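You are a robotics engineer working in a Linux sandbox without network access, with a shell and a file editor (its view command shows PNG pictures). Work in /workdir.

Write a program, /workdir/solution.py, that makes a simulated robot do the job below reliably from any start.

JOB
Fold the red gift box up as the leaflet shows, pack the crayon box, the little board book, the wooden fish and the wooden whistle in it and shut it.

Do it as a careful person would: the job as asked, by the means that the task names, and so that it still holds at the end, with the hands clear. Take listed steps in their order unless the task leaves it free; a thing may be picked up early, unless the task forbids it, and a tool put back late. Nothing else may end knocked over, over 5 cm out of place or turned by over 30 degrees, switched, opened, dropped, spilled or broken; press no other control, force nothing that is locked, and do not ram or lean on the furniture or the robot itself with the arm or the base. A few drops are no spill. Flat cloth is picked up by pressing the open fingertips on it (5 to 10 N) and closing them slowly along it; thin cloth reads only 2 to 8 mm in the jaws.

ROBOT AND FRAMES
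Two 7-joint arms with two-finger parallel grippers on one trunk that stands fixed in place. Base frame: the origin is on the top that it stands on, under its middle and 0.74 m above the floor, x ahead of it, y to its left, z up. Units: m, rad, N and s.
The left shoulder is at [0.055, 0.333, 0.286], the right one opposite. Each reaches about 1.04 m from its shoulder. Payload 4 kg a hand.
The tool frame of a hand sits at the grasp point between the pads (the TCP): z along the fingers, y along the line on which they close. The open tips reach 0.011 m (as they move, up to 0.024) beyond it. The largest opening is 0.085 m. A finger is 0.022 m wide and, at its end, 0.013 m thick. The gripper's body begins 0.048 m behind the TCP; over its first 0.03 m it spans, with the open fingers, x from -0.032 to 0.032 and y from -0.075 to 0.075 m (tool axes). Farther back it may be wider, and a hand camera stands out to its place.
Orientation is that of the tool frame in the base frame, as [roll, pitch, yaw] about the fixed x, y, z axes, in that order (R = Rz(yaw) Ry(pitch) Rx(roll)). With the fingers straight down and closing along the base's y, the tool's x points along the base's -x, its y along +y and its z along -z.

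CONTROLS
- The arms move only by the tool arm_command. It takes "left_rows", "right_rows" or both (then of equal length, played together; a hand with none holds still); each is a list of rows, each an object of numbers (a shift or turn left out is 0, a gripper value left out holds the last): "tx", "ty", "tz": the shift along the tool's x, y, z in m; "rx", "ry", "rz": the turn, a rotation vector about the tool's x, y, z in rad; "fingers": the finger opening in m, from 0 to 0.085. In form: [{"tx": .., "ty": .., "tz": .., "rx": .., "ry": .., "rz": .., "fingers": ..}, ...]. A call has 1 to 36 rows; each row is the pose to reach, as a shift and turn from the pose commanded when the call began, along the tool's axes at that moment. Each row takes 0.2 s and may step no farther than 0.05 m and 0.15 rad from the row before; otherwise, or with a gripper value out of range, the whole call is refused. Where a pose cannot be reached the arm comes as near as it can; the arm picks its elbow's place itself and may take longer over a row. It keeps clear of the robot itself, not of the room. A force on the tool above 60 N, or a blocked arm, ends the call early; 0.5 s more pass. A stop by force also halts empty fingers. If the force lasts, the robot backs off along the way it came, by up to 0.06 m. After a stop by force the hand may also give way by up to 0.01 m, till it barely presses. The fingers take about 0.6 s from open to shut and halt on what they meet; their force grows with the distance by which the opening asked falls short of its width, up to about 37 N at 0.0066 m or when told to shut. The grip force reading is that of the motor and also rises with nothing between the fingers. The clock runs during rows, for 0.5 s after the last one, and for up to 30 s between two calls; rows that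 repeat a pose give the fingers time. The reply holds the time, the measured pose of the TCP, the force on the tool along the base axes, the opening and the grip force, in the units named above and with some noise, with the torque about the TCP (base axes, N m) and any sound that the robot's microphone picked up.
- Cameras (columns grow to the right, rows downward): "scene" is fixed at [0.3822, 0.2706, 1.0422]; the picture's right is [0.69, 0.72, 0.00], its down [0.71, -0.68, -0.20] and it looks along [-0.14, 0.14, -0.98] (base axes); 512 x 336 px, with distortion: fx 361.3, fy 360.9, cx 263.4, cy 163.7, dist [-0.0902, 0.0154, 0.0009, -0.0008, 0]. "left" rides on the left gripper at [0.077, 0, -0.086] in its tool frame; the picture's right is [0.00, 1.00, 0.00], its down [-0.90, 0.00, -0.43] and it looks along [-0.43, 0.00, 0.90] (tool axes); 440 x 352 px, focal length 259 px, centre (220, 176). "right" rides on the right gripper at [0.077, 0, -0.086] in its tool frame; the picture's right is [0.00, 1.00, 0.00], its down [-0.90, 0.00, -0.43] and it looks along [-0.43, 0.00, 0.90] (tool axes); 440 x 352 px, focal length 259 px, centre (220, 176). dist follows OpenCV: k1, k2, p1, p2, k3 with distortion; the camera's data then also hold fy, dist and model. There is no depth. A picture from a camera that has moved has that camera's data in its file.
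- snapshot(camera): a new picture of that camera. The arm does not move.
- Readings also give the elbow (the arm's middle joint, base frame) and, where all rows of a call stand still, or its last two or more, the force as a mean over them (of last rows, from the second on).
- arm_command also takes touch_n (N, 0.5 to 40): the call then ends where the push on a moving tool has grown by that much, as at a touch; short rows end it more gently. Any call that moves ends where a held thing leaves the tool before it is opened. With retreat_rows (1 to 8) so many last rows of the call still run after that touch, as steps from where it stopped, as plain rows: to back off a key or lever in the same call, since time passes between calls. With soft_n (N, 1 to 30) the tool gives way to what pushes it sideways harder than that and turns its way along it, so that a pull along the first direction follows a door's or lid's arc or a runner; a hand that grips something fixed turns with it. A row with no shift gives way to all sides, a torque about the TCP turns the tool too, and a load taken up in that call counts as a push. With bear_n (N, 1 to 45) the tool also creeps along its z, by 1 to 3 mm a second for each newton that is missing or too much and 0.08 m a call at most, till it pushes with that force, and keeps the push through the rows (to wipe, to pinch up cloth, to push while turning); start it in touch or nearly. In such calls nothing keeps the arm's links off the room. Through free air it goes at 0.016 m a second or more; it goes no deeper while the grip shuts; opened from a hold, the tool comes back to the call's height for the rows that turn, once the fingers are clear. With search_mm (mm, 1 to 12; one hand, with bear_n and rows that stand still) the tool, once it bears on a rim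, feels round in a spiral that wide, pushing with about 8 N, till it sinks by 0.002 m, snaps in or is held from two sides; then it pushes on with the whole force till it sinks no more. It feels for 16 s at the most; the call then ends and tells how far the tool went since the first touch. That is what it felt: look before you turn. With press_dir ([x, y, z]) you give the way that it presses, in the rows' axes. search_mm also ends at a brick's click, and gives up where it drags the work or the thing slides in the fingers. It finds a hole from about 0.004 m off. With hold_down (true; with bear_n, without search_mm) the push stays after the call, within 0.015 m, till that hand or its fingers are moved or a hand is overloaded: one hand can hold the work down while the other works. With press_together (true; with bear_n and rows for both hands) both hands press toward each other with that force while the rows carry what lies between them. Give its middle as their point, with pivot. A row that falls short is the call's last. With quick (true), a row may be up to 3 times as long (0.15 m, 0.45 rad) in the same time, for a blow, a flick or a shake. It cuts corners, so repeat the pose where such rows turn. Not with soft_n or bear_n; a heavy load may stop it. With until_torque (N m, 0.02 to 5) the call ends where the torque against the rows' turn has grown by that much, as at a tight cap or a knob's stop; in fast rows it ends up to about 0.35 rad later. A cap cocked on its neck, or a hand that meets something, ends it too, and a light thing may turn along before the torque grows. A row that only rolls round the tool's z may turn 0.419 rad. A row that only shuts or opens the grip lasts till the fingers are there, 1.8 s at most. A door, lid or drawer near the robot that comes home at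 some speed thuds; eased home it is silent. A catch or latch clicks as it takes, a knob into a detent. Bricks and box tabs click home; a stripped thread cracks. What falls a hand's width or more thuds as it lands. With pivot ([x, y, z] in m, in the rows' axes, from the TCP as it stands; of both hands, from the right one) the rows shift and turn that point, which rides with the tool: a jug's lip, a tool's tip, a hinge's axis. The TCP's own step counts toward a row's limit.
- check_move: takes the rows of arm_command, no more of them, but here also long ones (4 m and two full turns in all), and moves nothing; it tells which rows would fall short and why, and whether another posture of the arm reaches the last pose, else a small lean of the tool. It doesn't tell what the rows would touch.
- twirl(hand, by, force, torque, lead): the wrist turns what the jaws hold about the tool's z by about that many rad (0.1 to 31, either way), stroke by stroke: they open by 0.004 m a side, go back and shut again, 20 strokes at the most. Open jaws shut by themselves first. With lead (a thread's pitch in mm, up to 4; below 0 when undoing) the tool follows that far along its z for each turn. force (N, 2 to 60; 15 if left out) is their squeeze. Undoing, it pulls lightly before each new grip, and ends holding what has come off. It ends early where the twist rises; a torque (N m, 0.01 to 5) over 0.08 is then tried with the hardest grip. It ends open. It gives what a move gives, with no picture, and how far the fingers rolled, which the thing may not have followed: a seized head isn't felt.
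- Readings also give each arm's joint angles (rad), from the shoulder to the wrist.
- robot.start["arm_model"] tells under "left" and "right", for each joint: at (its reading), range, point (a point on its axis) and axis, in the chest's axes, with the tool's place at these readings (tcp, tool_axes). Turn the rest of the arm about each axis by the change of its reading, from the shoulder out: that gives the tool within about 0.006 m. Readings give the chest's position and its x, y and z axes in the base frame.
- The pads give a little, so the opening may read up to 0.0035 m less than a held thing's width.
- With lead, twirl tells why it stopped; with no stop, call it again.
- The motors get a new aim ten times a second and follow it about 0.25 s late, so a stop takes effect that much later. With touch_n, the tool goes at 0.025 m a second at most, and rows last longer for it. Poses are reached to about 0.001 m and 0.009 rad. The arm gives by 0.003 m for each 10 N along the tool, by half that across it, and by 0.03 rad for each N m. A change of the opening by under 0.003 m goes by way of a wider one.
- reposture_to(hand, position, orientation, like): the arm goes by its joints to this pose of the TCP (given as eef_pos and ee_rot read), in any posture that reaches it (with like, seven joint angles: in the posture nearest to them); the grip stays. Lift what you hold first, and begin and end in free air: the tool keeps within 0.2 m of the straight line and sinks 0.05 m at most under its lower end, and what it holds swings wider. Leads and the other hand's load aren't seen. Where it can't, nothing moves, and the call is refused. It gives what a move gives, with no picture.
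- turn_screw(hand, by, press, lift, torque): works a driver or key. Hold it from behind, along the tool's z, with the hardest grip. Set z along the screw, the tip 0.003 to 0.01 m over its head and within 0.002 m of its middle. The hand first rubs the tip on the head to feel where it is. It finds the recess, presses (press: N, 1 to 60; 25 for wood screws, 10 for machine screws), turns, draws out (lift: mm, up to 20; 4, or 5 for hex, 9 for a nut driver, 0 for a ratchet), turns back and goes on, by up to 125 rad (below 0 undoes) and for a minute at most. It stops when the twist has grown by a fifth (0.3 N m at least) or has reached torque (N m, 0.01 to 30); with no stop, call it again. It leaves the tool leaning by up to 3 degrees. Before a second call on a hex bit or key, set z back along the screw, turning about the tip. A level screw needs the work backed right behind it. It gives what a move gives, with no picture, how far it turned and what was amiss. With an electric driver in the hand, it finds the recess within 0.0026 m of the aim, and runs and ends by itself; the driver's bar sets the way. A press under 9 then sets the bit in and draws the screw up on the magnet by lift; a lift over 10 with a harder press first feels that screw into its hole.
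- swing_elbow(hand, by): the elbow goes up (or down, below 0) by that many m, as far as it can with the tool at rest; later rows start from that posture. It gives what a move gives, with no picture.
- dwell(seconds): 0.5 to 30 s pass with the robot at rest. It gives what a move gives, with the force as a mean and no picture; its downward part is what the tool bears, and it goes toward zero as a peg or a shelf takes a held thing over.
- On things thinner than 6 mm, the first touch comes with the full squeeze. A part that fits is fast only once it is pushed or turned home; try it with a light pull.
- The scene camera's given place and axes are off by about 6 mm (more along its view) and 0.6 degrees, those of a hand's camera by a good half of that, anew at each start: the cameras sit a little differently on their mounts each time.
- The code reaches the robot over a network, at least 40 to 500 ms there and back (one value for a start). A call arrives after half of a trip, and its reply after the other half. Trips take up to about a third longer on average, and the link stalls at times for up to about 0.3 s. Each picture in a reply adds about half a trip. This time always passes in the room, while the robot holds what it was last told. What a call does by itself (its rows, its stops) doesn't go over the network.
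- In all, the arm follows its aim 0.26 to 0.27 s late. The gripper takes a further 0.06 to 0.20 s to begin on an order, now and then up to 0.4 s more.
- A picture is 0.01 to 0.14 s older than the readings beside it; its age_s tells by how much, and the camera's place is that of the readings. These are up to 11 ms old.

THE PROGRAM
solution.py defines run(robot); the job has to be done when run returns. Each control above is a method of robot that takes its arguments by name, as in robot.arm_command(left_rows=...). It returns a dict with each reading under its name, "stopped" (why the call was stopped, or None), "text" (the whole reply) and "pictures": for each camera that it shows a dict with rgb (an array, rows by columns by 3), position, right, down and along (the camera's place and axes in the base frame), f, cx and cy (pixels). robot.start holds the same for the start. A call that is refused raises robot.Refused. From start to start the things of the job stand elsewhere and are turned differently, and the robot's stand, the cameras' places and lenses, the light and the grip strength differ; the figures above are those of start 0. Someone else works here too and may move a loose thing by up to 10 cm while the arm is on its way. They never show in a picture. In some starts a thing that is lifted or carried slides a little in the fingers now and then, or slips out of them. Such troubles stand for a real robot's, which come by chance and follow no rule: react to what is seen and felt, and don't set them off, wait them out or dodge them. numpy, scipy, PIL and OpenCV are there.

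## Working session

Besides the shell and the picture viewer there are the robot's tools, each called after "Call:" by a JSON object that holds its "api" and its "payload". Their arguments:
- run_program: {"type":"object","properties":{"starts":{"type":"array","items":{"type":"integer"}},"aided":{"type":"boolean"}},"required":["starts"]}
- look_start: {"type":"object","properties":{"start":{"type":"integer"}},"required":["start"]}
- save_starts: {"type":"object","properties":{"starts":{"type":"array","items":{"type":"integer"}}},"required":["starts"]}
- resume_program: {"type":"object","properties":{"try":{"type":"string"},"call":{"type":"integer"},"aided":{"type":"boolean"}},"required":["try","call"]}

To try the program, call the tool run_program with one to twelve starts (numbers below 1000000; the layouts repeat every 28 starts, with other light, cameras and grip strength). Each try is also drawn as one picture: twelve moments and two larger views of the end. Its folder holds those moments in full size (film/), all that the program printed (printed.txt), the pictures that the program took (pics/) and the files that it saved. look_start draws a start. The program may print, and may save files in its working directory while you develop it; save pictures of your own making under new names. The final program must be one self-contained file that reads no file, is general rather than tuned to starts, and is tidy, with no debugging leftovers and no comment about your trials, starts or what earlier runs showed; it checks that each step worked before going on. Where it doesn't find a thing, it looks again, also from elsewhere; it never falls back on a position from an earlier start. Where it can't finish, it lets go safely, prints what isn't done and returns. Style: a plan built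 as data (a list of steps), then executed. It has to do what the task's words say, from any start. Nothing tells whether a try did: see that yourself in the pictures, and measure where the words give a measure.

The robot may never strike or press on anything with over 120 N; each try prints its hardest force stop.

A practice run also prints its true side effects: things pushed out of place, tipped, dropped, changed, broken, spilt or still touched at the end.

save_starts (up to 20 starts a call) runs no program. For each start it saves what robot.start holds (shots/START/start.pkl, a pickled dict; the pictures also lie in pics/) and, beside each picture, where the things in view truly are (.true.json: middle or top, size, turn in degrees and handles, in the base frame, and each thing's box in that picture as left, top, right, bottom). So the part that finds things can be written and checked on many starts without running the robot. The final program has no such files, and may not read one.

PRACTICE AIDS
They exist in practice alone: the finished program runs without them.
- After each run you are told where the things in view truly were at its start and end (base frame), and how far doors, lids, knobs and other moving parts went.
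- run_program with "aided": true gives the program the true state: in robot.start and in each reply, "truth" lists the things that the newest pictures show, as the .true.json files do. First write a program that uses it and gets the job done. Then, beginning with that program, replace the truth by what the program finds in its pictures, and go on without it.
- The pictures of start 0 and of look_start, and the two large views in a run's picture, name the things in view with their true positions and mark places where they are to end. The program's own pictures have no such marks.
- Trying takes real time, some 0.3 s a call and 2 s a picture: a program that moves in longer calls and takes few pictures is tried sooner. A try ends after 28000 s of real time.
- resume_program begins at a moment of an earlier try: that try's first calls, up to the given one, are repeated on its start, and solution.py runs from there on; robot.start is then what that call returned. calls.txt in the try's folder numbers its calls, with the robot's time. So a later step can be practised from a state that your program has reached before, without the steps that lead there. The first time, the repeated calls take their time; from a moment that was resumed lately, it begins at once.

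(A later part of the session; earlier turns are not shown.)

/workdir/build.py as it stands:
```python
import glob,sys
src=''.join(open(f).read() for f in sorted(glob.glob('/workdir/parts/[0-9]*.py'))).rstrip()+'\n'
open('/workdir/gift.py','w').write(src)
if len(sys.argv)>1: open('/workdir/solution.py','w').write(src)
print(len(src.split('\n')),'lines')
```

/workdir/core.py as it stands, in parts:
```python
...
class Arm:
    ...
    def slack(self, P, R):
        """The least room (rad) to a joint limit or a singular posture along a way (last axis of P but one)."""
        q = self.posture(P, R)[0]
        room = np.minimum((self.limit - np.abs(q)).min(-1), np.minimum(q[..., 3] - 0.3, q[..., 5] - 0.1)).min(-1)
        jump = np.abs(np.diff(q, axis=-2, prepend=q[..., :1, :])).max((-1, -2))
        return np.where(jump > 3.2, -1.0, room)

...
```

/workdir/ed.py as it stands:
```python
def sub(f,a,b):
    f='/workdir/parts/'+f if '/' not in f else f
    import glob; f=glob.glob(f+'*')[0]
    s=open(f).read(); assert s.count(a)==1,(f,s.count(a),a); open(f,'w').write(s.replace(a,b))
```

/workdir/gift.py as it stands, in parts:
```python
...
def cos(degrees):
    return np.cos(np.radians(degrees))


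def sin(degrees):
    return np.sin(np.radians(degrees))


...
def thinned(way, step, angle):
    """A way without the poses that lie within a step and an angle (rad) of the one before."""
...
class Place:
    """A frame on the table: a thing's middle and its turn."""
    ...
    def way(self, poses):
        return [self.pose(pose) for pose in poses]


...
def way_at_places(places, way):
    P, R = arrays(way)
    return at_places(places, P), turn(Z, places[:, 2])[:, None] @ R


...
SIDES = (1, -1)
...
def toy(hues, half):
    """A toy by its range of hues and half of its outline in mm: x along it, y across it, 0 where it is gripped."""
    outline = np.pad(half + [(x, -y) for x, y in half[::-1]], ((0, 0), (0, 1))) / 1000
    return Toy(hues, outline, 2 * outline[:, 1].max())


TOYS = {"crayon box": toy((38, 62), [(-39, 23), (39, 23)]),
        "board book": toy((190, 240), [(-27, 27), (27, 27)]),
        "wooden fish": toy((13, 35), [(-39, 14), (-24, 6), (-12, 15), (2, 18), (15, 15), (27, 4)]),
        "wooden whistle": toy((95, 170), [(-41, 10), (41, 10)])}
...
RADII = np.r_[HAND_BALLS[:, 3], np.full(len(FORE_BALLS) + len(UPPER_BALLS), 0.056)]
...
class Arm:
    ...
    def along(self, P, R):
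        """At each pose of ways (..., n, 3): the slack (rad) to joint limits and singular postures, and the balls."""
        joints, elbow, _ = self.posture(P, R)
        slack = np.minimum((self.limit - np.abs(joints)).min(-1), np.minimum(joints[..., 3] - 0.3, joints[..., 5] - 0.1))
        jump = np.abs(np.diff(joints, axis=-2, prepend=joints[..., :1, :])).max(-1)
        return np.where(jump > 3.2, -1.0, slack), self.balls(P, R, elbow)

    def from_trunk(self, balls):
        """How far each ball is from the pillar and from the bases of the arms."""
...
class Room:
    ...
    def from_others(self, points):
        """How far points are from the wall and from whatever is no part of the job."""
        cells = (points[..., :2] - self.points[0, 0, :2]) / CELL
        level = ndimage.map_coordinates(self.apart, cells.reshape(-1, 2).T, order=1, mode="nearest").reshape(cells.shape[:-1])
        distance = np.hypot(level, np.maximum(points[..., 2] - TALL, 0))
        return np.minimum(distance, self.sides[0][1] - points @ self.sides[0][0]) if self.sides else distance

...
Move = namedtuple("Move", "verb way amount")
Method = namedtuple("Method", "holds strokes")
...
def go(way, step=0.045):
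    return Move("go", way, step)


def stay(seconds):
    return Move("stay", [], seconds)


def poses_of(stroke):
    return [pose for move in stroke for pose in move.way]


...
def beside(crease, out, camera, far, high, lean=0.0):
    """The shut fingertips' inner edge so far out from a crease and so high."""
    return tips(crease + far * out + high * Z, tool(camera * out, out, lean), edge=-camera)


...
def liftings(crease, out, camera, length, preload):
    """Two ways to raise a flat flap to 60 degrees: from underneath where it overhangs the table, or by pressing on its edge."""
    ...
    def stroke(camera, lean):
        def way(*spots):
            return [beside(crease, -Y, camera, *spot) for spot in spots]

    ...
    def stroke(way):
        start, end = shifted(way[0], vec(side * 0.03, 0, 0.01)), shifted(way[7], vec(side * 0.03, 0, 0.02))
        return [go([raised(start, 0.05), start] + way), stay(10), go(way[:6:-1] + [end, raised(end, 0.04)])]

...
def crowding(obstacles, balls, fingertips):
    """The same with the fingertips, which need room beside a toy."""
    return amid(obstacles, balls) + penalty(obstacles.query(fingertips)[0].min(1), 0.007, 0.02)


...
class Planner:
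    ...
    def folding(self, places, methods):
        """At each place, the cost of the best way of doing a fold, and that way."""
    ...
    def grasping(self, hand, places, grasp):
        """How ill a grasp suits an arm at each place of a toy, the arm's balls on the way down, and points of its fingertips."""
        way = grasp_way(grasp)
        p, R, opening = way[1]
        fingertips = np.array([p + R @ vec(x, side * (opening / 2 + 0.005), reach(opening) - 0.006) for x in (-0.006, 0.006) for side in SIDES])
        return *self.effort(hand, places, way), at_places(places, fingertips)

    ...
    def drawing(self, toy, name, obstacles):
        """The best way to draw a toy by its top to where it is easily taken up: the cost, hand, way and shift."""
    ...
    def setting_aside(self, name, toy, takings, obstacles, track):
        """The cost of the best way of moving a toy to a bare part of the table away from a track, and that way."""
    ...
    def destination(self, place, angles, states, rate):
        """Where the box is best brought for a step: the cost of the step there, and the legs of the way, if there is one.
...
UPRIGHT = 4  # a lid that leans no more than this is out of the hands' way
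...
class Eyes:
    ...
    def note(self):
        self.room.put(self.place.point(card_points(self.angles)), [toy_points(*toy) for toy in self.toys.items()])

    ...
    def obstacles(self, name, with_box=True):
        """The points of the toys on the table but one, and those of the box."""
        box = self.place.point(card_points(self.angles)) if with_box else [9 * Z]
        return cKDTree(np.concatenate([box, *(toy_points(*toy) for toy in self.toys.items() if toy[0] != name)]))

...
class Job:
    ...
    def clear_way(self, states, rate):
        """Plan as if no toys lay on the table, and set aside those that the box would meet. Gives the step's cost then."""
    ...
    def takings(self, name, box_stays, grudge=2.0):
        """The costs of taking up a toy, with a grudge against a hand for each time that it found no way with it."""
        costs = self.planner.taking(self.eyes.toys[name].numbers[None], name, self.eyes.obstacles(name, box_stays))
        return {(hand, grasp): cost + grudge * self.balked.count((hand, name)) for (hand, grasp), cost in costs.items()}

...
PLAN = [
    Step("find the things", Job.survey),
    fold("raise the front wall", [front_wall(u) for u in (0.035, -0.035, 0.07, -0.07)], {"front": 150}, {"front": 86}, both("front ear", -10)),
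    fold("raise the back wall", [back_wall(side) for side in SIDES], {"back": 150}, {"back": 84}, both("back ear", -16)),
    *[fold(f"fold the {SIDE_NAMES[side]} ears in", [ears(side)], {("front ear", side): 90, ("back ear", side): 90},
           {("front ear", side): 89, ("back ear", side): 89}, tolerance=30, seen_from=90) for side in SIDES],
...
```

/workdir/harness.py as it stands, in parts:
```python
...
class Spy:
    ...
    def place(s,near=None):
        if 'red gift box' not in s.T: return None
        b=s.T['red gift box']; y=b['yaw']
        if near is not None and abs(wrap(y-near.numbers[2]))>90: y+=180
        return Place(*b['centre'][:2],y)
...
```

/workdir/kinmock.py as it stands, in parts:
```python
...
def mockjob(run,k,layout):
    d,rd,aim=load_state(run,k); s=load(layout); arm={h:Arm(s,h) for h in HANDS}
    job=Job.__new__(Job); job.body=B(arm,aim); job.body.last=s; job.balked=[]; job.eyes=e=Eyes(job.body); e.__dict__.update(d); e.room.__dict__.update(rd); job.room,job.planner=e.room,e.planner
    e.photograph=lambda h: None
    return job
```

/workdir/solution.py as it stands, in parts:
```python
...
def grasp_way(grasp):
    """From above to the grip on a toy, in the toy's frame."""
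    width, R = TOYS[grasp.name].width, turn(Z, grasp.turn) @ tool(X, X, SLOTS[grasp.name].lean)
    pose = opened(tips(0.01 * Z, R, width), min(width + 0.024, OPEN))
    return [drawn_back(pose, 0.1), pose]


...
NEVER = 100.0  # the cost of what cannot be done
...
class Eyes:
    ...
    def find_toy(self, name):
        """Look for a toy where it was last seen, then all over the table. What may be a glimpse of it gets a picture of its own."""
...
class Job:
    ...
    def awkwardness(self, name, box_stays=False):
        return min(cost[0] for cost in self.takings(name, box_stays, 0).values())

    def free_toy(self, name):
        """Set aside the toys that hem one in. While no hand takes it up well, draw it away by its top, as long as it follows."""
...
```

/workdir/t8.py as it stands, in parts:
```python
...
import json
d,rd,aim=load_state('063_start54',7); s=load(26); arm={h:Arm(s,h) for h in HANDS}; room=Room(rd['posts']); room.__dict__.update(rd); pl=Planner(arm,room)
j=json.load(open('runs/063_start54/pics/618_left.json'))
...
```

```bash
cd /workdir && d=runs/086_start194; sed -n '/STEP 1 /,/END 2 /p' $d/log.txt | grep -vE 'fit q|left the tool' | cut -c1-170; a=$(grep -m1 'STEP 2 ' $d/log.txt | sed 's/\].*//;s/\[//'); b=$(grep -m1 'END 2 ' $d/log.txt | sed 's/\].*//;s/\[//'); awk -v a=$a -v b=$b '{n=$1; gsub(/[][]/,"",n); if (n+0>=a && n+0<=b && ($4>230 && $4<310 && $5<150 && $3>30 && $3<70 || $4>230 && $4<310 && $5<150 && $3<-30 && $3>-70 || /l=|bw=/)) print}' $d/trace.txt | cut -c1-110
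```

```text
[38] STEP 1 raise the front wall
[38]   destination 1.55 right 7 -> [ 0.1609  0.2854 27.7666] 
[52]   look [ 0.122  0.211 29.44 ] err(u,v,yaw) 0.3 -0.4 0.4 |  | T  
[52]   destination 1.49 right 5 -> [ 0.1725  0.3108 29.4403] 
[72]   look [ 0.16   0.272 33.621] err(u,v,yaw) 0.3 0.2 -0.4 |  | T  
[72]   destination 1.75  
[72]   bring_box [ 0.1602  0.2723 33.6211] right cost 1.75 lying 0.00 (16s)
[76]   check_box q=1.00 d=[ 1.4 -0.5] 0.0 err(u,v,yaw) 0.3 0.2 -0.4 
[86]   wait 25 rfe=-24 fw=145 lfe=-24 
[96]   look [ 0.16   0.272 33.631] err(u,v,yaw) -1.0 -0.1 -0.4 |  | T rfe=-11 fw=86 lfe=-11 
[96] END 1 True cpu 20 pics 21 t 273
[96] STEP 2 raise the back wall
[96]   destination 2.04 right 6 -> [ 0.2852  0.3724 53.6305] ; left 6 -> [ 0.4102  0.4974 53.6305] (11s)
[102]   check_box q=0.94 d=[-0.8 -2.5] -0.8 err(u,v,yaw) -1.0 -0.1 -0.4 
[105]   nip right 0.0027 
[115]   check_box q=0.88 d=[ 1.  -0.5] 0.8 err(u,v,yaw) 0.5 0.1 -0.4 
[118]   nip left 0.0026 
[126]   look [ 0.41   0.497 53.68 ] err(u,v,yaw) 0.4 0.2 -0.3 |  | T  
[126]   bring_box [ 0.41    0.4975 53.6805] left cost 1.90 lying 0.15 (15s)
[130]   check_box q=0.97 d=[0.2 0.7] -0.0 err(u,v,yaw) 0.4 0.2 -0.3 
[143]   wait 30 l=4 
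[154]   look [ 0.409  0.494 53.368] err(u,v,yaw) 0.0 0.3 0.4 |  | T  (6s)
[154] PRINT Could not raise the back wall: the card did not stay folded
[158]   look [ 0.409  0.494 53.388] err(u,v,yaw) -0.0 0.3 0.4 |  | T  (6s)
[158]   destination 1.99  (13s)
[158]   bring_box [ 0.4088  0.4942 53.3883] left cost 1.89 lying 0.09 (13s)
[162]   check_box q=0.95 d=[-0.4  0.6] -0.0 err(u,v,yaw) -0.0 0.3 0.4 
[176]   wait 30  
[187]   look [ 0.409  0.492 53.129] err(u,v,yaw) 0.0 0.3 0.1 |  | T  (6s)
[187] PRINT Could not raise the back wall: the card did not stay folded
[192]   look [ 0.409  0.492 53.123] err(u,v,yaw) -0.0 0.2 0.1 |  | T  (6s)
[192]   destination 1.96  (10s)
[192]   bring_box [ 0.4089  0.4921 53.1231] left cost 1.87 lying 0.08 (11s)
[198]   check_box q=0.95 d=[0.3 0.8] -0.0 err(u,v,yaw) -0.0 0.2 0.1 
[212]   wait 30 bw=7 
[223]   look [ 0.407  0.487 52.688] err(u,v,yaw) -1.3 -1.2 -0.3 | f=92 | T  
[223] PRINT Could not raise the back wall: the card did not stay folded
[229]   look [ 0.407  0.488 52.729] err(u,v,yaw) -1.0 -0.5 -0.3 |  | T  (5s)
[229]   destination 1.91  (10s)
[229]   bring_box [ 0.4068  0.4879 52.729 ] left cost 1.87 lying 0.04 (11s)
[234]   check_box q=0.68 d=[1. 1.] 0.1 err(u,v,yaw) -1.0 -0.5 -0.3 
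[248]   wait 30  
[258]   look [ 0.406  0.482 52.229] err(u,v,yaw) -0.5 -0.4 0.2 | f=94 b=4 | T bw=12 
[258] PRINT Could not raise the back wall: the card did not stay folded
[263]   look [ 0.406  0.482 52.172] err(u,v,yaw) -0.6 -0.6 0.2 | f=94 lfe=-2 b=4 | T  
[263]   destination 1.88  (9s)
[263]   bring_box [ 0.4061  0.4822 52.1718] left cost 1.86 lying 0.03 (9s)
[268]   check_box q=0.62 d=[0.9 1.1] 0.1 err(u,v,yaw) -0.6 -0.6 0.2 
[282]   wait 30 rbe=-36 bw=150 l=7 lbe=-36 tf=3 
[293]   look [ 0.407  0.48  50.505] err(u,v,yaw) 0.4 2.6 -0.5 | b=97 l=1 | T rbe=-18 bw=90 lbe=-18 
[293] END 2 True cpu 106 pics 48 t 1003
[137] l -50 308 90 o0.2 F(0 0 -1) Fo(-2 -2 29)   -2.6 -0.7 -0.3
[138] l -52 309 28 o0.2 F(0 0 0) Fo(-2 -1 29)   -2.6 -0.7 -0.3
[139] l -50 307 2 o0.2 F(0 0 0) Fo(-2 -1 29)   -2.6 -0.7 -0.3
[140] l -47 296 1 o0.2 F(1 7 0) Fo(-3 -1 30)   -2.4 0.6 0.7
[141] l -49 176 189 o0.2 F(0 0 0) Fo(-2 -2 30) l=4  -2.2 2.0 0.7
[168] l -47 307 90 o0.2 F(0 0 1) Fo(-2 -2 31)   -3.6 0.1 0.4
[170] l -50 308 90 o0.2 F(-1 1 0) Fo(-2 -1 30)   -3.6 0.1 0.4
[172] l -52 308 1 o0.2 F(0 1 0) Fo(-4 -2 30)   -3.6 0.1 0.4
[173] l -50 296 1 o0.2 F(1 7 0) Fo(-2 -2 30)   -4.2 0.9 0.4
[204] l -50 309 91 o0.2 F(0 -1 0) Fo(-2 -1 29)   -2.2 -0.2 0.1
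[206] l -52 305 30 o0.2 F(0 -1 1) Fo(-3 -2 29)   -2.2 -0.2 0.1
[208] l -50 296 -0 o0.2 F(0 4 3) Fo(-2 -1 29)   -2.2 -0.2 0.1
[209] l -50 296 -0 o0.2 F(0 6 2) Fo(-2 0 29)   -2.2 -0.2 0.1
[210] l -49 180 187 o0.2 F(0 -1 0) Fo(-2 -1 30) bw=7 l=6  -2.2 -0.2 0.1
[242] l -50 308 90 o0.2 F(0 1 -1) Fo(-4 -2 29)   -1.6 0.3 -0.3
[243] l -51 307 28 o0.2 F(0 1 0) Fo(-4 -1 29)   -1.6 0.3 -0.3
[244] l -48 307 3 o0.2 F(0 0 0) Fo(-4 -1 29)   -1.6 0.3 -0.3
[245] l -48 298 0 o0.2 F(2 10 2) Fo(-4 -1 29) l=8  -1.4 1.7 -0.3
[246] l -50 181 190 o0.2 F(0 0 0) Fo(-3 -2 29) bw=9 l=5  -1.4 1.7 -0.3
[250] r -192 -6 27 o60.0 F(2 1 6) Fo(-1 0 1) bw=12  3.7 3.1 0.7 STOP
[274] l -51 309 91 o0.2 F(0 0 0) Fo(-4 -2 30)   -2.6 0.3 0.2
[276] l -51 308 29 o0.2 F(-1 0 0) Fo(-4 -3 29)   -2.0 -0.4 0.2
[277] l -49 307 1 o0.2 F(-1 0 1) Fo(-4 -2 30)   -2.0 -0.4 0.2
[278] l -49 295 2 o0.2 F(0 5 1) Fo(-2 -1 30) l=7  -2.6 0.3 0.2
[279] l -48 295 1 o0.2 F(1 8 2) Fo(-3 -2 31)   -2.6 0.3 0.2
[280] l -51 178 190 o0.2 F(0 2 0) Fo(-4 -2 30) bw=43 l=23 tf=3  -2.6 0.3 0.2
[281] l 1 31 28 o0.2 F(-3 12 26) Fo(-3 -2 29) rbe=-6 bw=141 l=10 lbe=-6  -2.8 5.3 1.2
[282] l 2 26 23 o0.2 F(1 3 12) Fo(-3 -2 29) rbe=-36 fw=84 bw=150 l=7 lbe=-36  -2.8 5.3 1.2
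[283] l -0 168 143 o0.2 F(0 1 0) Fo(-1 -2 29) bw=91 l=9 lbe=-18 tf=1  -2.8 5.3 1.2
```

```bash
cd /workdir && python - <<'E'
from ed import sub
sub('7_','''def liftings(crease, out, camera, length, preload):
    """Two ways to raise a flat flap to 60 degrees: from underneath where it overhangs the table, or by pressing on its edge."""
    def at(far, high, lean=30):
        return beside(crease, out, camera, far, high, lean)

    under, pressed, clear = length - 0.012, length - preload, length + 0.012
    arc = [at((pressed - a * 4e-5) * cos(a), pressed * sin(a), np.interp(a, [0, 40, 70], [0, 8, 30])) for a in range(5, 61, 5)]
    return [[go([at(clear, 0.11), at(clear, 0.02)]), Move("dip", [at(clear, -0.026), at(under, -0.024)], None),
             go([at(under * cos(a), under * sin(a)) for a in range(0, 61, 10)], 0.02)],
            [go([at(clear, 0.09, 0), at(clear, 0.03, 0)]), Move("lower", [at(clear, 0.0015, 0)], None),
             Move("prise", [at(clear, -0.0005, 0), at(pressed, -0.0005, 0), *arc], 6.5)]]
''','''def scooping(crease, out, camera, length):
    """Raise a flat flap to 60 degrees from underneath, where it overhangs the table."""
    def at(far, high):
        return beside(crease, out, camera, far, high, 30)

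    under, clear = length - 0.012, length + 0.012
    return [go([at(clear, 0.11), at(clear, 0.02)]), Move("dip", [at(clear, -0.026), at(under, -0.024)], None),
            go([at(under * cos(a), under * sin(a)) for a in range(0, 61, 10)], 0.02)]


def prising(crease, out, camera, length):
    """Raise a flat flap to 60 degrees by pressing on its edge. A long flap would buckle."""
    def at(far, high, lean=0):
        return beside(crease, out, camera, far, high, lean)

    pressed, clear = length - 0.0045, length + 0.012
    arc = [at((pressed - a * 4e-5) * cos(a), pressed * sin(a), np.interp(a, [0, 40, 70], [0, 8, 30])) for a in range(5, 61, 5)]
    return [go([at(clear, 0.09), at(clear, 0.03)]), Move("lower", [at(clear, 0.0015)], None),
            Move("prise", [at(clear, -0.0005), at(pressed, -0.0005), *arc], 6.5)]
''')
sub('7_','''    strokes = [[*lifting, go(lift + over), stay(30), go(over[:0:-1] + away)] for lifting in liftings(crease, Y, 1, 0.2263, 0.0035)]
''','''    stroke = [*scooping(crease, Y, 1, 0.2263), go(lift + over), stay(30), go(over[:0:-1] + away)]
''')
sub('7_','''    return Method(holds, [strokes])
''','''    return Method(holds, [[stroke]])
''')
sub('7_','''    rolls = [stroke(camera, lifting) for camera in SIDES for lifting in liftings(crease, out, camera, 0.1231, 0.0045)]''',
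'''    rolls = [stroke(camera, lifting(crease, out, camera, 0.1231)) for camera in SIDES for lifting in (scooping, prising)]''')
sub('9a','''UPRIGHT = 4  # a lid that leans no more than this is out of the hands' way
''','''UPRIGHT = -8, 4  # a lid that leans forward within these bounds is out of the hands' way
''')
sub('9a','''def partly(before''','''def upright(lean):
    return UPRIGHT[0] < lean < UPRIGHT[1]


def partly(before''')
sub('9a','if abs(lean) > UPRIGHT or "lid" in self.eyes.angles:','if not upright(lean) or "lid" in self.eyes.angles:')
sub('9a','''            if abs(lean) <= UPRIGHT:''','''            if upright(lean):''')
E
python build.py && cat > t38.py <<'E'
from kinmock import *
import importlib.util,sys,glob
if sys.argv[1]=='0':
    sp=importlib.util.spec_from_file_location('old','solution_085.py'); old=importlib.util.module_from_spec(sp); sp.loader.exec_module(old)
    new={s.name:s for s in PLAN}; worst=0
    for s in old.PLAN:
        for a,b in zip(s.methods or [],new[s.name].methods or []):
            for va,vb in zip(a.strokes,b.strokes):
                for sa,sb in zip(va,vb):
                    assert [(m.verb,m.amount,len(m.way)) for m in sa]==[(m.verb,m.amount,len(m.way)) for m in sb]
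                    worst=max([worst]+[np.abs(p.p-q.p).max()+np.abs(p.R-q.R).max() for p,q in zip(poses_of(sa),poses_of(sb))])
    print('strokes differ by',worst)
for run in [['086_start194'],['081_start82']][int(sys.argv[1])]:
    job=mockjob(run,1,26); e=job.eyes; e.found=set(TOYS); step=PLAN[2]; before=dict(e.angles)
    states=[{**before,**partly(before,step.furthest,p)} for p in (0,.1,.3,.6,1)]
    rate=lambda P: job.planner.folding(P,step.methods)
    c,legs=job.planner.destination(e.place,e.angles,states,rate); print(run,'with toys',c,legs and [(h,pl[-1].numbers) for h,_,pl in legs],flush=True)
    def set_aside(name,track):
        c,ch=job.planner.setting_aside(name,e.toys[name],job.takings(name,True),e.obstacles(name),track); print('  aside',name,'%.2f'%c,ch.hand,ch.way[1].p,flush=True)
        e.toys[name]=Place(*ch.way[1].p[:2],0); e.note()
    job.set_aside=set_aside
    if legs is None:
        print('  cleared',job.clear_way(states,rate))
        c,legs=job.planner.destination(e.place,e.angles,states,rate); print(run,'after',c,legs and [(h,pl[-1].numbers) for h,_,pl in legs],flush=True)
E
(timeout 100 python t38.py 0 > /tmp/a0 2>&1 &  timeout 100 python t38.py 1 > /tmp/a1 2>&1; wait); cat /tmp/a0 /tmp/a1; python -m pyflakes gift.py
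```

```text
2144 lines
strokes differ by 0
086_start194 with toys 100.0 None
  aside board book 0.00 left [0.48  0.735 0.029]
  aside wooden fish 0.28 left [0.363 0.735 0.032]
  aside wooden whistle 0.60 left [0.51  0.62  0.034]
  aside crayon box 1.01 left [0.245 0.707 0.031]
  cleared 2.6413165727852435
086_start194 after 2.6413165727852435 [('right', array([  0.385,  -0.278, 163.631]))]
081_start82 with toys 100.0 None
  aside board book 0.03 left [0.453 0.645 0.029]
  aside wooden fish 0.37 left [0.535 0.563 0.032]
  aside wooden whistle 0.81 left [0.33  0.62  0.034]
  aside crayon box 101.55 left [0.425 0.533 0.031]
  cleared 2.4107341411781027
081_start82 after 2.4107341411781027 [('right', array([  0.39 ,  -0.288, 162.146]))]
python3.13: No module named pyflakes
```

```bash
cd /workdir && python build.py x && rm -rf parts_087 && cp -r parts parts_087 && cp solution.py solution_087.py; for r in 081_start82 063_start54; do grep -E 'setting_aside|PRINT|END 2|destination' runs/$r/log.txt | sed -n '/destination 100/,/END 2/p' | cut -c1-130 | uniq; done; cat > t39.py <<'E'
from kinmock import *
import sys
for run in [['086_start194','063_start54'],['081_start82','062_start26']][int(sys.argv[1])]:
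  try:
    job=mockjob(run,1,26); e=job.eyes; e.found=set(TOYS); step=PLAN[2]; before=dict(e.angles)
    states=[{**before,**partly(before,step.furthest,p)} for p in (0,.1,.3,.6,1)]
    rate=lambda P: job.planner.folding(P,step.methods)
    def set_aside(name,track):
        c,ch=job.planner.setting_aside(name,e.toys[name],job.takings(name,True),e.obstacles(name),track); print('  aside',name,'%.2f'%c,'take %.2f'%job.awkwardness(name,True),ch.hand,ch.way[1].p,flush=True)
        g=grasp_way(ch.grasp)[1]; R=ch.way[1].R@g.R.T; e.toys[name]=Place(*(ch.way[1].p-R@g.p)[:2],np.degrees(np.arctan2(R[1,0],R[0,0]))); e.note()
    job.set_aside=set_aside
    print(run,e.place.numbers); print('  cleared',job.clear_way(states,rate))
  except Exception as x: print(run,repr(x))
E
(timeout 60 python t39.py 0 > /tmp/a0 2>&1 &  timeout 60 python t39.py 1 > /tmp/a1 2>&1; wait); cat /tmp/a0 /tmp/a1
```

```text
2144 lines
[150]   destination 100.00  (7s)
[150]   destination 2.41 right 24 -> [  0.3899  -0.2875 162.1457] (5s)
[150]   setting_aside board book 0.03 left [0.4526 0.6455 0.0294] 
[157]   setting_aside board book 0.03 left [0.4526 0.6455 0.0294] 
[172]   setting_aside wooden fish 0.37 left [0.5349 0.563  0.0321] 
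[177]   setting_aside wooden fish 0.28 left [0.5349 0.563  0.0321] 
[193]   setting_aside wooden whistle 0.81 left [0.33  0.62  0.034] 
[197]   setting_aside wooden whistle 0.77 left [0.33  0.62  0.034] 
[205] PRINT Could not raise the back wall: the wooden whistle is not between the fingers
[211]   destination 100.00  (6s)
[211]   destination 2.42 right 24 -> [  0.3899  -0.2878 162.1312] 
[211]   setting_aside wooden whistle 0.38 left [0.33  0.62  0.034] 
[213]   setting_aside wooden whistle 0.38 left [0.33  0.62  0.034] 
[227]   setting_aside crayon box 101.52 left [0.45   0.5056 0.0308] 
[231] PRINT Could not raise the back wall: the crayon box is not where it can be taken up
[240]   destination 100.00  (5s)
[240]   destination 2.40 right 24 -> [  0.3895  -0.2874 162.1648] 
[240]   setting_aside crayon box 1.08 left [0.45   0.5056 0.0308] 
[247]   setting_aside crayon box 1.16 left [0.45   0.5056 0.0308] 
[268]   destination 2.40 right 24 -> [  0.39    -0.2873 162.1719] (8s)
[317] END 2 True cpu 78 pics 51 t 895
[87]   destination 100.00  (7s)
[87]   destination 2.54 right 23 -> [  0.394   -0.2977 152.5378] 
[87]   setting_aside crayon box 101.19 left [0.3648 0.7072 0.0308] 
[90] PRINT Could not raise the back wall: the crayon box is not where it can be taken up
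[98]   destination 100.00  (6s)
[98]   destination 2.54 right 23 -> [  0.3941  -0.2977 152.5717] (5s)
[98]   setting_aside board book 0.00 left [0.5055 0.6526 0.0294] 
[102]   setting_aside board book 0.00 left [0.5055 0.6526 0.0294] 
[118]   setting_aside wooden fish 0.11 left [0.393  0.7049 0.0321] 
[122]   setting_aside wooden fish 0.09 left [0.393  0.7049 0.0321] 
[138]   setting_aside wooden whistle 0.67 left [0.45  0.56  0.034] 
[141]   setting_aside wooden whistle 0.67 left [0.45  0.56  0.034] 
[156]   setting_aside crayon box 0.93 left [0.2756 0.68   0.0308] 
[160]   setting_aside crayon box 0.92 left [0.2756 0.68   0.0308] 
[182]   destination 2.93 right 21 -> [  0.3692  -0.273  162.5604] (9s)
[224] END 2 True cpu 63 pics 40 t 663
086_start194 [ 0.16   0.272 33.631]
  aside board book 0.00 take 0.00 left [0.48  0.735 0.029]
  aside wooden fish 0.28 take 0.28 left [0.363 0.735 0.032]
  aside wooden whistle 0.60 take 0.59 left [0.51  0.62  0.034]
  aside crayon box 0.99 take 0.89 left [0.426 0.62  0.031]
  cleared 2.6413165727852435
063_start54 [ 0.169  0.227 32.538]
  aside board book 0.00 take 0.00 left [0.475 0.653 0.029]
  aside wooden fish 0.31 take 0.31 left [0.365 0.707 0.032]
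  aside wooden whistle 0.67 take 0.57 left [0.48  0.53  0.034]
  aside crayon box 101.27 take 101.18 left [0.024 0.71  0.031]
  cleared 2.4523630629280717
081_start82 [ 0.14   0.287 32.146]
  aside board book 0.03 take 0.00 left [0.453 0.645 0.029]
  aside wooden fish 0.37 take 0.34 left [0.535 0.563 0.032]
  aside wooden whistle 0.81 take 0.55 left [0.33  0.62  0.034]
  aside crayon box 101.51 take 101.26 left [0.45  0.506 0.031]
  cleared 2.4107341411781027
062_start26 [ 0.16   0.272 34.795]
  aside board book 0.00 take 0.00 left [0.51  0.705 0.029]
  aside wooden fish 0.31 take 0.31 left [0.393 0.735 0.032]
  aside wooden whistle 0.58 take 0.55 left [0.51  0.59  0.034]
  aside crayon box 101.18 take 101.12 left [0.275 0.707 0.031]
  cleared 2.787266997503624
```

```bash
cd /workdir && cat > t40.py <<'E'
from kinmock import *
name='crayon box'
for run in ['086_start194','063_start54','081_start82','062_start26']:
    job=mockjob(run,1,26); e=job.eyes; pl=job.planner
    for n in list(e.toys):
        if n!=name: e.toys.pop(n)
    e.note(); toy=e.toys[name]; T=job.takings(name,True); (hand,grasp),c=min(T.items(),key=lambda kv: kv[1][0])
    P,R=way_at_places(toy.numbers[None],thinned(grasp_way(grasp),.03,.25)); slack,balls=pl.arm[hand].along(P,R)
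    _,b,f=pl.grasping(hand,toy.numbers[None],grasp)
    print(run,toy.numbers,hand,grasp.turn,'cost %.2f'%c[0],'slack %.3f trunk %.4f others %.4f crowd %.2f'%(slack.min(),pl.arm[hand].from_trunk(balls).min(),(e.room.from_others(balls)-RADII).min(),crowding(e.obstacles(name),b,f)[0]),'all',sorted(round(float(v[0]),1) for v in T.values()))
    c,h,way,by=pl.drawing(toy,name,e.obstacles(name)); print('    drawing %.2f'%c,h,by)
E
timeout 100 python t40.py
```

```text
086_start194 [  0.021  -0.125 147.   ] left 180 cost 0.89 slack 0.754 trunk 0.0060 others 0.2333 crowd 0.00 all [0.9, 102.5, 103.9, 106.3]
    drawing 0.27 left [0.06 0.   0.  ]
063_start54 [  0.02   -0.127 141.   ] left 180 cost 101.18 slack 0.791 trunk 0.0008 others 0.2214 crowd 0.00 all [101.2, 102.2, 106.6, 205.0]
    drawing 0.24 left [0.056 0.021 0.   ]
081_start82 [  0.018  -0.125 141.   ] left 180 cost 101.26 slack 0.786 trunk -0.0004 others 0.2385 crowd 0.00 all [101.3, 102.4, 106.2, 204.9]
    drawing 0.33 left [0.056 0.021 0.   ]
062_start26 [  0.021  -0.125 141.   ] left 180 cost 101.12 slack 0.786 trunk 0.0020 others 0.2417 crowd 0.00 all [101.1, 102.4, 106.6, 204.8]
    drawing 0.24 left [0.056 0.021 0.   ]
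```

```bash
cd /workdir && python - <<'E'
from ed import sub
sub('9a','''            in_the_way.remove(name)
''','''            in_the_way.remove(name)
            if self.awkwardness(name, True) > NEVER:
                eyes.find_toy(name)
                self.free_toy(name)
''')
E
python build.py x && python -c "import solution; print([s.name for s in solution.PLAN][6:9])" && rm -rf parts_087 && cp -r parts parts_087 && cp solution.py solution_087.py && diff solution_085.py solution.py | grep -c '^[<>]'; grep -nE 'harness|truth|open\(|pickle|/workdir' solution.py
```

```text
2147 lines
['roll the left wall over its ears and lock it', 'stand the lid upright', 'pack the crayon box']
102
```

Call:
{"api": "run_program", "payload": {"starts": [197,198,199,200,203,204,206,210,214,222]}}

```text
start 197: the program ran to its end; ended at 1716 s after 626 calls; force stops 0; side effects: none; picture: runs/087_start197/film.png
truly, at the start (base frame, m): red gift box middle [0.215, -0.202, 0.002], turned 96.0 degrees; crayon box middle [0.227, 0.304, 0.009], turned -97.0 degrees; red gift box inside top [0.211, -0.202, 0.003], turned 96.0 degrees; little board book middle [0.24, 0.112, 0.009], turned 123.0 degrees; wooden fish middle [0.127, 0.246, 0.009], turned 32.0 degrees; wooden whistle middle [0.109, 0.045, 0.009], turned 77.0 degrees; red gift box front wall middle [0.303, -0.193, 0.002], turned to 0.0 degrees (shut 90.0, open 0.0); red gift box left front ear middle [0.314, -0.313, 0.002], turned to -0.0 degrees (shut 90.0, open 0.0); red gift box right front ear middle [0.29, -0.072, 0.002], turned to -0.0 degrees (shut 90.0, open 0.0); red gift box left outer wall middle [0.228, -0.329, 0.002], turned to -0.0 degrees (shut 90.0, open 0.0); red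 gift box left wall top middle [0.231, -0.362, 0.002], turned to 0.0 degrees (shut 90.0, open 0.0); red gift box right outer wall middle [0.202, -0.074, 0.002], turned to -0.0 degrees (shut 90.0, open 0.0); red gift box left inner wall middle [0.234, -0.394, 0.002], turned to 0.0 degrees (shut 90.0, open 0.0); red gift box right wall top middle [0.199, -0.041, 0.002], turned to 0.0 degrees (shut 90.0, open 0.0); red gift box right inner wall middle [0.196, -0.009, 0.002], turned to 0.0 degrees (shut 90.0, open 0.0)
truly, at the end (base frame, m): red gift box left wall top middle [0.291, -0.016, 0.061], turned to 81.5 degrees (shut 90.0, open 0.0); red gift box right wall top middle [0.235, -0.198, 0.061], turned to 84.4 degrees (shut 90.0, open 0.0); red gift box left lid wing middle [0.288, -0.026, 0.037], turned to 95.4 degrees (shut 90.0, open 0.0); red gift box left inner wall middle [0.29, -0.02, 0.033], turned to 97.7 degrees (shut 90.0, open 0.0); red gift box left outer wall middle [0.292, -0.013, 0.031], turned to 89.6 degrees (shut 90.0, open 0.0); red gift box lid middle [0.263, -0.107, 0.058], turned to 91.0 degrees (shut 90.0, open 0.0); red gift box right lid wing middle [0.238, -0.188, 0.037], turned to 95.0 degrees (shut 90.0, open 0.0); red gift box right inner wall middle [0.236, -0.194, 0.032], turned to 94.9 degrees (shut 90.0, open 0.0); red gift box right outer wall middle [0.234, -0.201, 0.031], turned to 89.6 degrees (shut 90.0, open 0.0); red gift box front wall middle [0.206, -0.09, 0.031], turned to 89.1 degrees (shut 90.0, open 0.0); red gift box back wall middle [0.319, -0.124, 0.031], turned to 91.3 degrees (shut 90.0, open 0.0)
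truly, parts that move: red gift box front wall turns from 90 (shut) to 0 (open) degrees: 0 at the start, 0 to 145.1 on the way, 89.1 at the end; red gift box left front ear turns from 90 (shut) to 0 (open) degrees: -0 at the start, -24.6 to 153.2 on the way, 89.5 at the end; red gift box right front ear turns from 90 (shut) to 0 (open) degrees: -0 at the start, -24.6 to 149.4 on the way, 89.5 at the end; red gift box left outer wall turns from 90 (shut) to 0 (open) degrees: -0 at the start, -1.2 to 90.4 on the way, 89.6 at the end; red gift box left wall top turns from 90 (shut) to 0 (open) degrees: 0 at the start, -0.5 to 90.5 on the way, 81.5 at the end; red gift box right outer wall turns from 90 (shut) to 0 (open) degrees: -0 at the start, -0 to 90.4 on the way, 89.6 at the end; red gift box left inner wall turns from 90 (shut) to 0 (open) degrees: 0 at the start, 0 to 109.2 on the way, 97.7 at the end; red gift box right wall top turns from 90 (shut) to 0 (open) degrees: 0 at the start, 0 to 95.1 on the way, 84.4 at the end
The box is folded, packed and shut.

start 198: the program ran to its end; ended at 2024 s after 668 calls; force stops 0; side effects: none; picture: runs/087_start198/film.png
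truly, at the start (base frame, m): red gift box middle [0.289, 0.162, 0.002], turned 51.0 degrees; crayon box middle [0.345, 0.546, 0.009], turned 172.0 degrees; red gift box inside top [0.286, 0.164, 0.003], turned 51.0 degrees; little board book middle [0.13, 0.55, 0.009], turned -39.0 degrees; wooden fish middle [0.308, 0.427, 0.009], turned 75.0 degrees; red gift box right inner wall middle [0.411, 0.311, 0.002], turned to 0.0 degrees (shut 90.0, open 0.0); red gift box right wall top middle [0.39, 0.286, 0.002], turned to 0.0 degrees (shut 90.0, open 0.0); red gift box right back ear middle [0.298, 0.31, 0.002], turned to 0.0 degrees (shut 90.0, open 0.0); red gift box front wall middle [0.357, 0.106, 0.002], turned to 0.0 degrees (shut 90.0, open 0.0); red gift box right outer wall middle [0.37, 0.261, 0.002], turned to -0.0 degrees (shut 90.0, open 0.0); red gift box left front ear middle [0.28, 0.013, 0.002], turned to -0.0 degrees (shut 90.0, open 0.0); red gift box right lid wing middle [0.221, 0.357, 0.002], turned to 0.0 degrees (shut 90.0, open 0.0); red gift box left outer wall middle [0.208, 0.062, 0.002], turned to -0.0 degrees (shut 90.0, open 0.0); red gift box right front ear middle [0.433, 0.2, 0.002], turned to -0.0 degrees (shut 90.0, open 0.0); red gift box left wall top middle [0.187, 0.037, 0.002], turned to 0.0 degrees (shut 90.0, open 0.0); red gift box left inner wall middle [0.167, 0.012, 0.002], turned to 0.0 degrees (shut 90.0, open 0.0)
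truly, at the end (base frame, m): red gift box left wall top middle [0.277, 0.038, 0.061], turned to 82.0 degrees (shut 90.0, open 0.0); red gift box right wall top middle [0.24, -0.149, 0.061], turned to 80.9 degrees (shut 90.0, open 0.0); red gift box left lid wing middle [0.275, 0.029, 0.036], turned to 93.3 degrees (shut 90.0, open 0.0); red gift box left inner wall middle [0.276, 0.034, 0.032], turned to 97.2 degrees (shut 90.0, open 0.0); red gift box left outer wall middle [0.277, 0.041, 0.031], turned to 89.6 degrees (shut 90.0, open 0.0); red gift box lid middle [0.258, -0.055, 0.058], turned to 91.0 degrees (shut 90.0, open 0.0); red gift box right lid wing middle [0.241, -0.141, 0.036], turned to 89.2 degrees (shut 90.0, open 0.0); red gift box right inner wall middle [0.241, -0.145, 0.033], turned to 98.3 degrees (shut 90.0, open 0.0); red gift box right outer wall middle [0.239, -0.152, 0.031], turned to 89.6 degrees (shut 90.0, open 0.0); red gift box back wall middle [0.315, -0.067, 0.031], turned to 91.3 degrees (shut 90.0, open 0.0); red gift box front wall middle [0.2, -0.044, 0.031], turned to 89.1 degrees (shut 90.0, open 0.0); pillar middle [0.175, -0.465, 0.083], turned 90.0 degrees; small candle middle [0.235, -0.455, 0.036], turned 90.0 degrees
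truly, parts that move: red gift box right inner wall turns from 90 (shut) to 0 (open) degrees: 0 at the start, 0 to 110.9 on the way, 98.3 at the end; red gift box right wall top turns from 90 (shut) to 0 (open) degrees: 0 at the start, -0.6 to 93.2 on the way, 80.9 at the end; red gift box right back ear turns from 90 (shut) to 0 (open) degrees: 0 at the start, -31.2 to 147 on the way, 89.5 at the end; red gift box front wall turns from 90 (shut) to 0 (open) degrees: 0 at the start, 0 to 144.2 on the way, 89.1 at the end; red gift box right outer wall turns from 90 (shut) to 0 (open) degrees: -0 at the start, -1.3 to 90.4 on the way, 89.6 at the end; red gift box left front ear turns from 90 (shut) to 0 (open) degrees: -0 at the start, -9.8 to 151.7 on the way, 89.5 at the end; red gift box right lid wing turns from 90 (shut) to 0 (open) degrees: 0 at the start, 0 to 150.6 on the way, 89.2 at the end; red gift box left outer wall turns from 90 (shut) to 0 (open) degrees: -0 at the start, -0 to 90.4 on the way, 89.6 at the end
Could not raise the front wall: the holding hand did not come to bear on the card
The box is folded, packed and shut.

start 199: the program ran to its end; ended at 2438 s after 778 calls; force stops 0; side effects: none; picture: runs/087_start199/film.png
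truly, at the start (base frame, m): red gift box middle [0.259, 0.295, 0.002], turned 60.0 degrees; crayon box middle [0.247, 0.666, 0.009], turned -87.0 degrees; red gift box inside top [0.255, 0.297, 0.003], turned 60.0 degrees; little board book middle [0.055, 0.612, 0.009], turned -155.0 degrees; wooden fish middle [0.189, 0.773, 0.009], turned 151.0 degrees; wooden whistle middle [0.058, 0.704, 0.009], turned -148.0 degrees; red gift box left front ear middle [0.274, 0.147, 0.002], turned to -0.0 degrees (shut 90.0, open 0.0); red gift box front wall middle [0.335, 0.251, 0.002], turned to 0.0 degrees (shut 90.0, open 0.0); red gift box right inner wall middle [0.355, 0.463, 0.002], turned to 0.0 degrees (shut 90.0, open 0.0); red gift box right wall top middle [0.339, 0.435, 0.002], turned to 0.0 degrees (shut 90.0, open 0.0); red gift box right front ear middle [0.395, 0.357, 0.002], turned to -0.0 degrees (shut 90.0, open 0.0); red gift box right outer wall middle [0.322, 0.406, 0.002], turned to -0.0 degrees (shut 90.0, open 0.0); red gift box left outer wall middle [0.195, 0.184, 0.002], turned to -0.0 degrees (shut 90.0, open 0.0); red gift box left wall top middle [0.178, 0.156, 0.002], turned to 0.0 degrees (shut 90.0, open 0.0); red gift box left inner wall middle [0.162, 0.128, 0.002], turned to 0.0 degrees (shut 90.0, open 0.0); red gift box right back ear middle [0.243, 0.444, 0.002], turned to 0.0 degrees (shut 90.0, open 0.0)
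truly, at the end (base frame, m): red gift box right wall top middle [0.29, 0.018, 0.061], turned to 81.3 degrees (shut 90.0, open 0.0); red gift box left wall top middle [0.233, 0.2, 0.061], turned to 80.9 degrees (shut 90.0, open 0.0); red gift box right lid wing middle [0.287, 0.029, 0.037], turned to 96.4 degrees (shut 90.0, open 0.0); red gift box right inner wall middle [0.289, 0.022, 0.033], turned to 97.9 degrees (shut 90.0, open 0.0); red gift box right outer wall middle [0.291, 0.015, 0.031], turned to 89.6 degrees (shut 90.0, open 0.0); red gift box lid middle [0.262, 0.109, 0.058], turned to 91.0 degrees (shut 90.0, open 0.0); red gift box left lid wing middle [0.236, 0.192, 0.036], turned to 91.4 degrees (shut 90.0, open 0.0); red gift box left inner wall middle [0.234, 0.196, 0.033], turned to 98.3 degrees (shut 90.0, open 0.0); red gift box left outer wall middle [0.232, 0.203, 0.031], turned to 89.6 degrees (shut 90.0, open 0.0); red gift box back wall middle [0.317, 0.127, 0.031], turned to 91.3 degrees (shut 90.0, open 0.0); red gift box front wall middle [0.205, 0.091, 0.031], turned to 89.0 degrees (shut 90.0, open 0.0); pillar middle [0.175, -0.365, 0.083], turned 90.0 degrees; small candle middle [0.235, -0.355, 0.036], turned 90.0 degrees
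truly, parts that move: red gift box left front ear turns from 90 (shut) to 0 (open) degrees: -0 at the start, -17.3 to 151.8 on the way, 89.5 at the end; red gift box front wall turns from 90 (shut) to 0 (open) degrees: 0 at the start, 0 to 142.4 on the way, 89 at the end; red gift box right inner wall turns from 90 (shut) to 0 (open) degrees: 0 at the start, 0 to 106.6 on the way, 97.9 at the end; red gift box right wall top turns from 90 (shut) to 0 (open) degrees: 0 at the start, 0 to 91.8 on the way, 81.3 at the end; red gift box right front ear turns from 90 (shut) to 0 (open) degrees: -0 at the start, -17.3 to 151.7 on the way, 89.5 at the end; red gift box right outer wall turns from 90 (shut) to 0 (open) degrees: -0 at the start, -0 to 90.4 on the way, 89.6 at the end; red gift box left outer wall turns from 90 (shut) to 0 (open) degrees: -0 at the start, -1.1 to 90.4 on the way, 89.6 at the end; red gift box left wall top turns from 90 (shut) to 0 (open) degrees: 0 at the start, -0.6 to 91.8 on the way, 80.9 at the end
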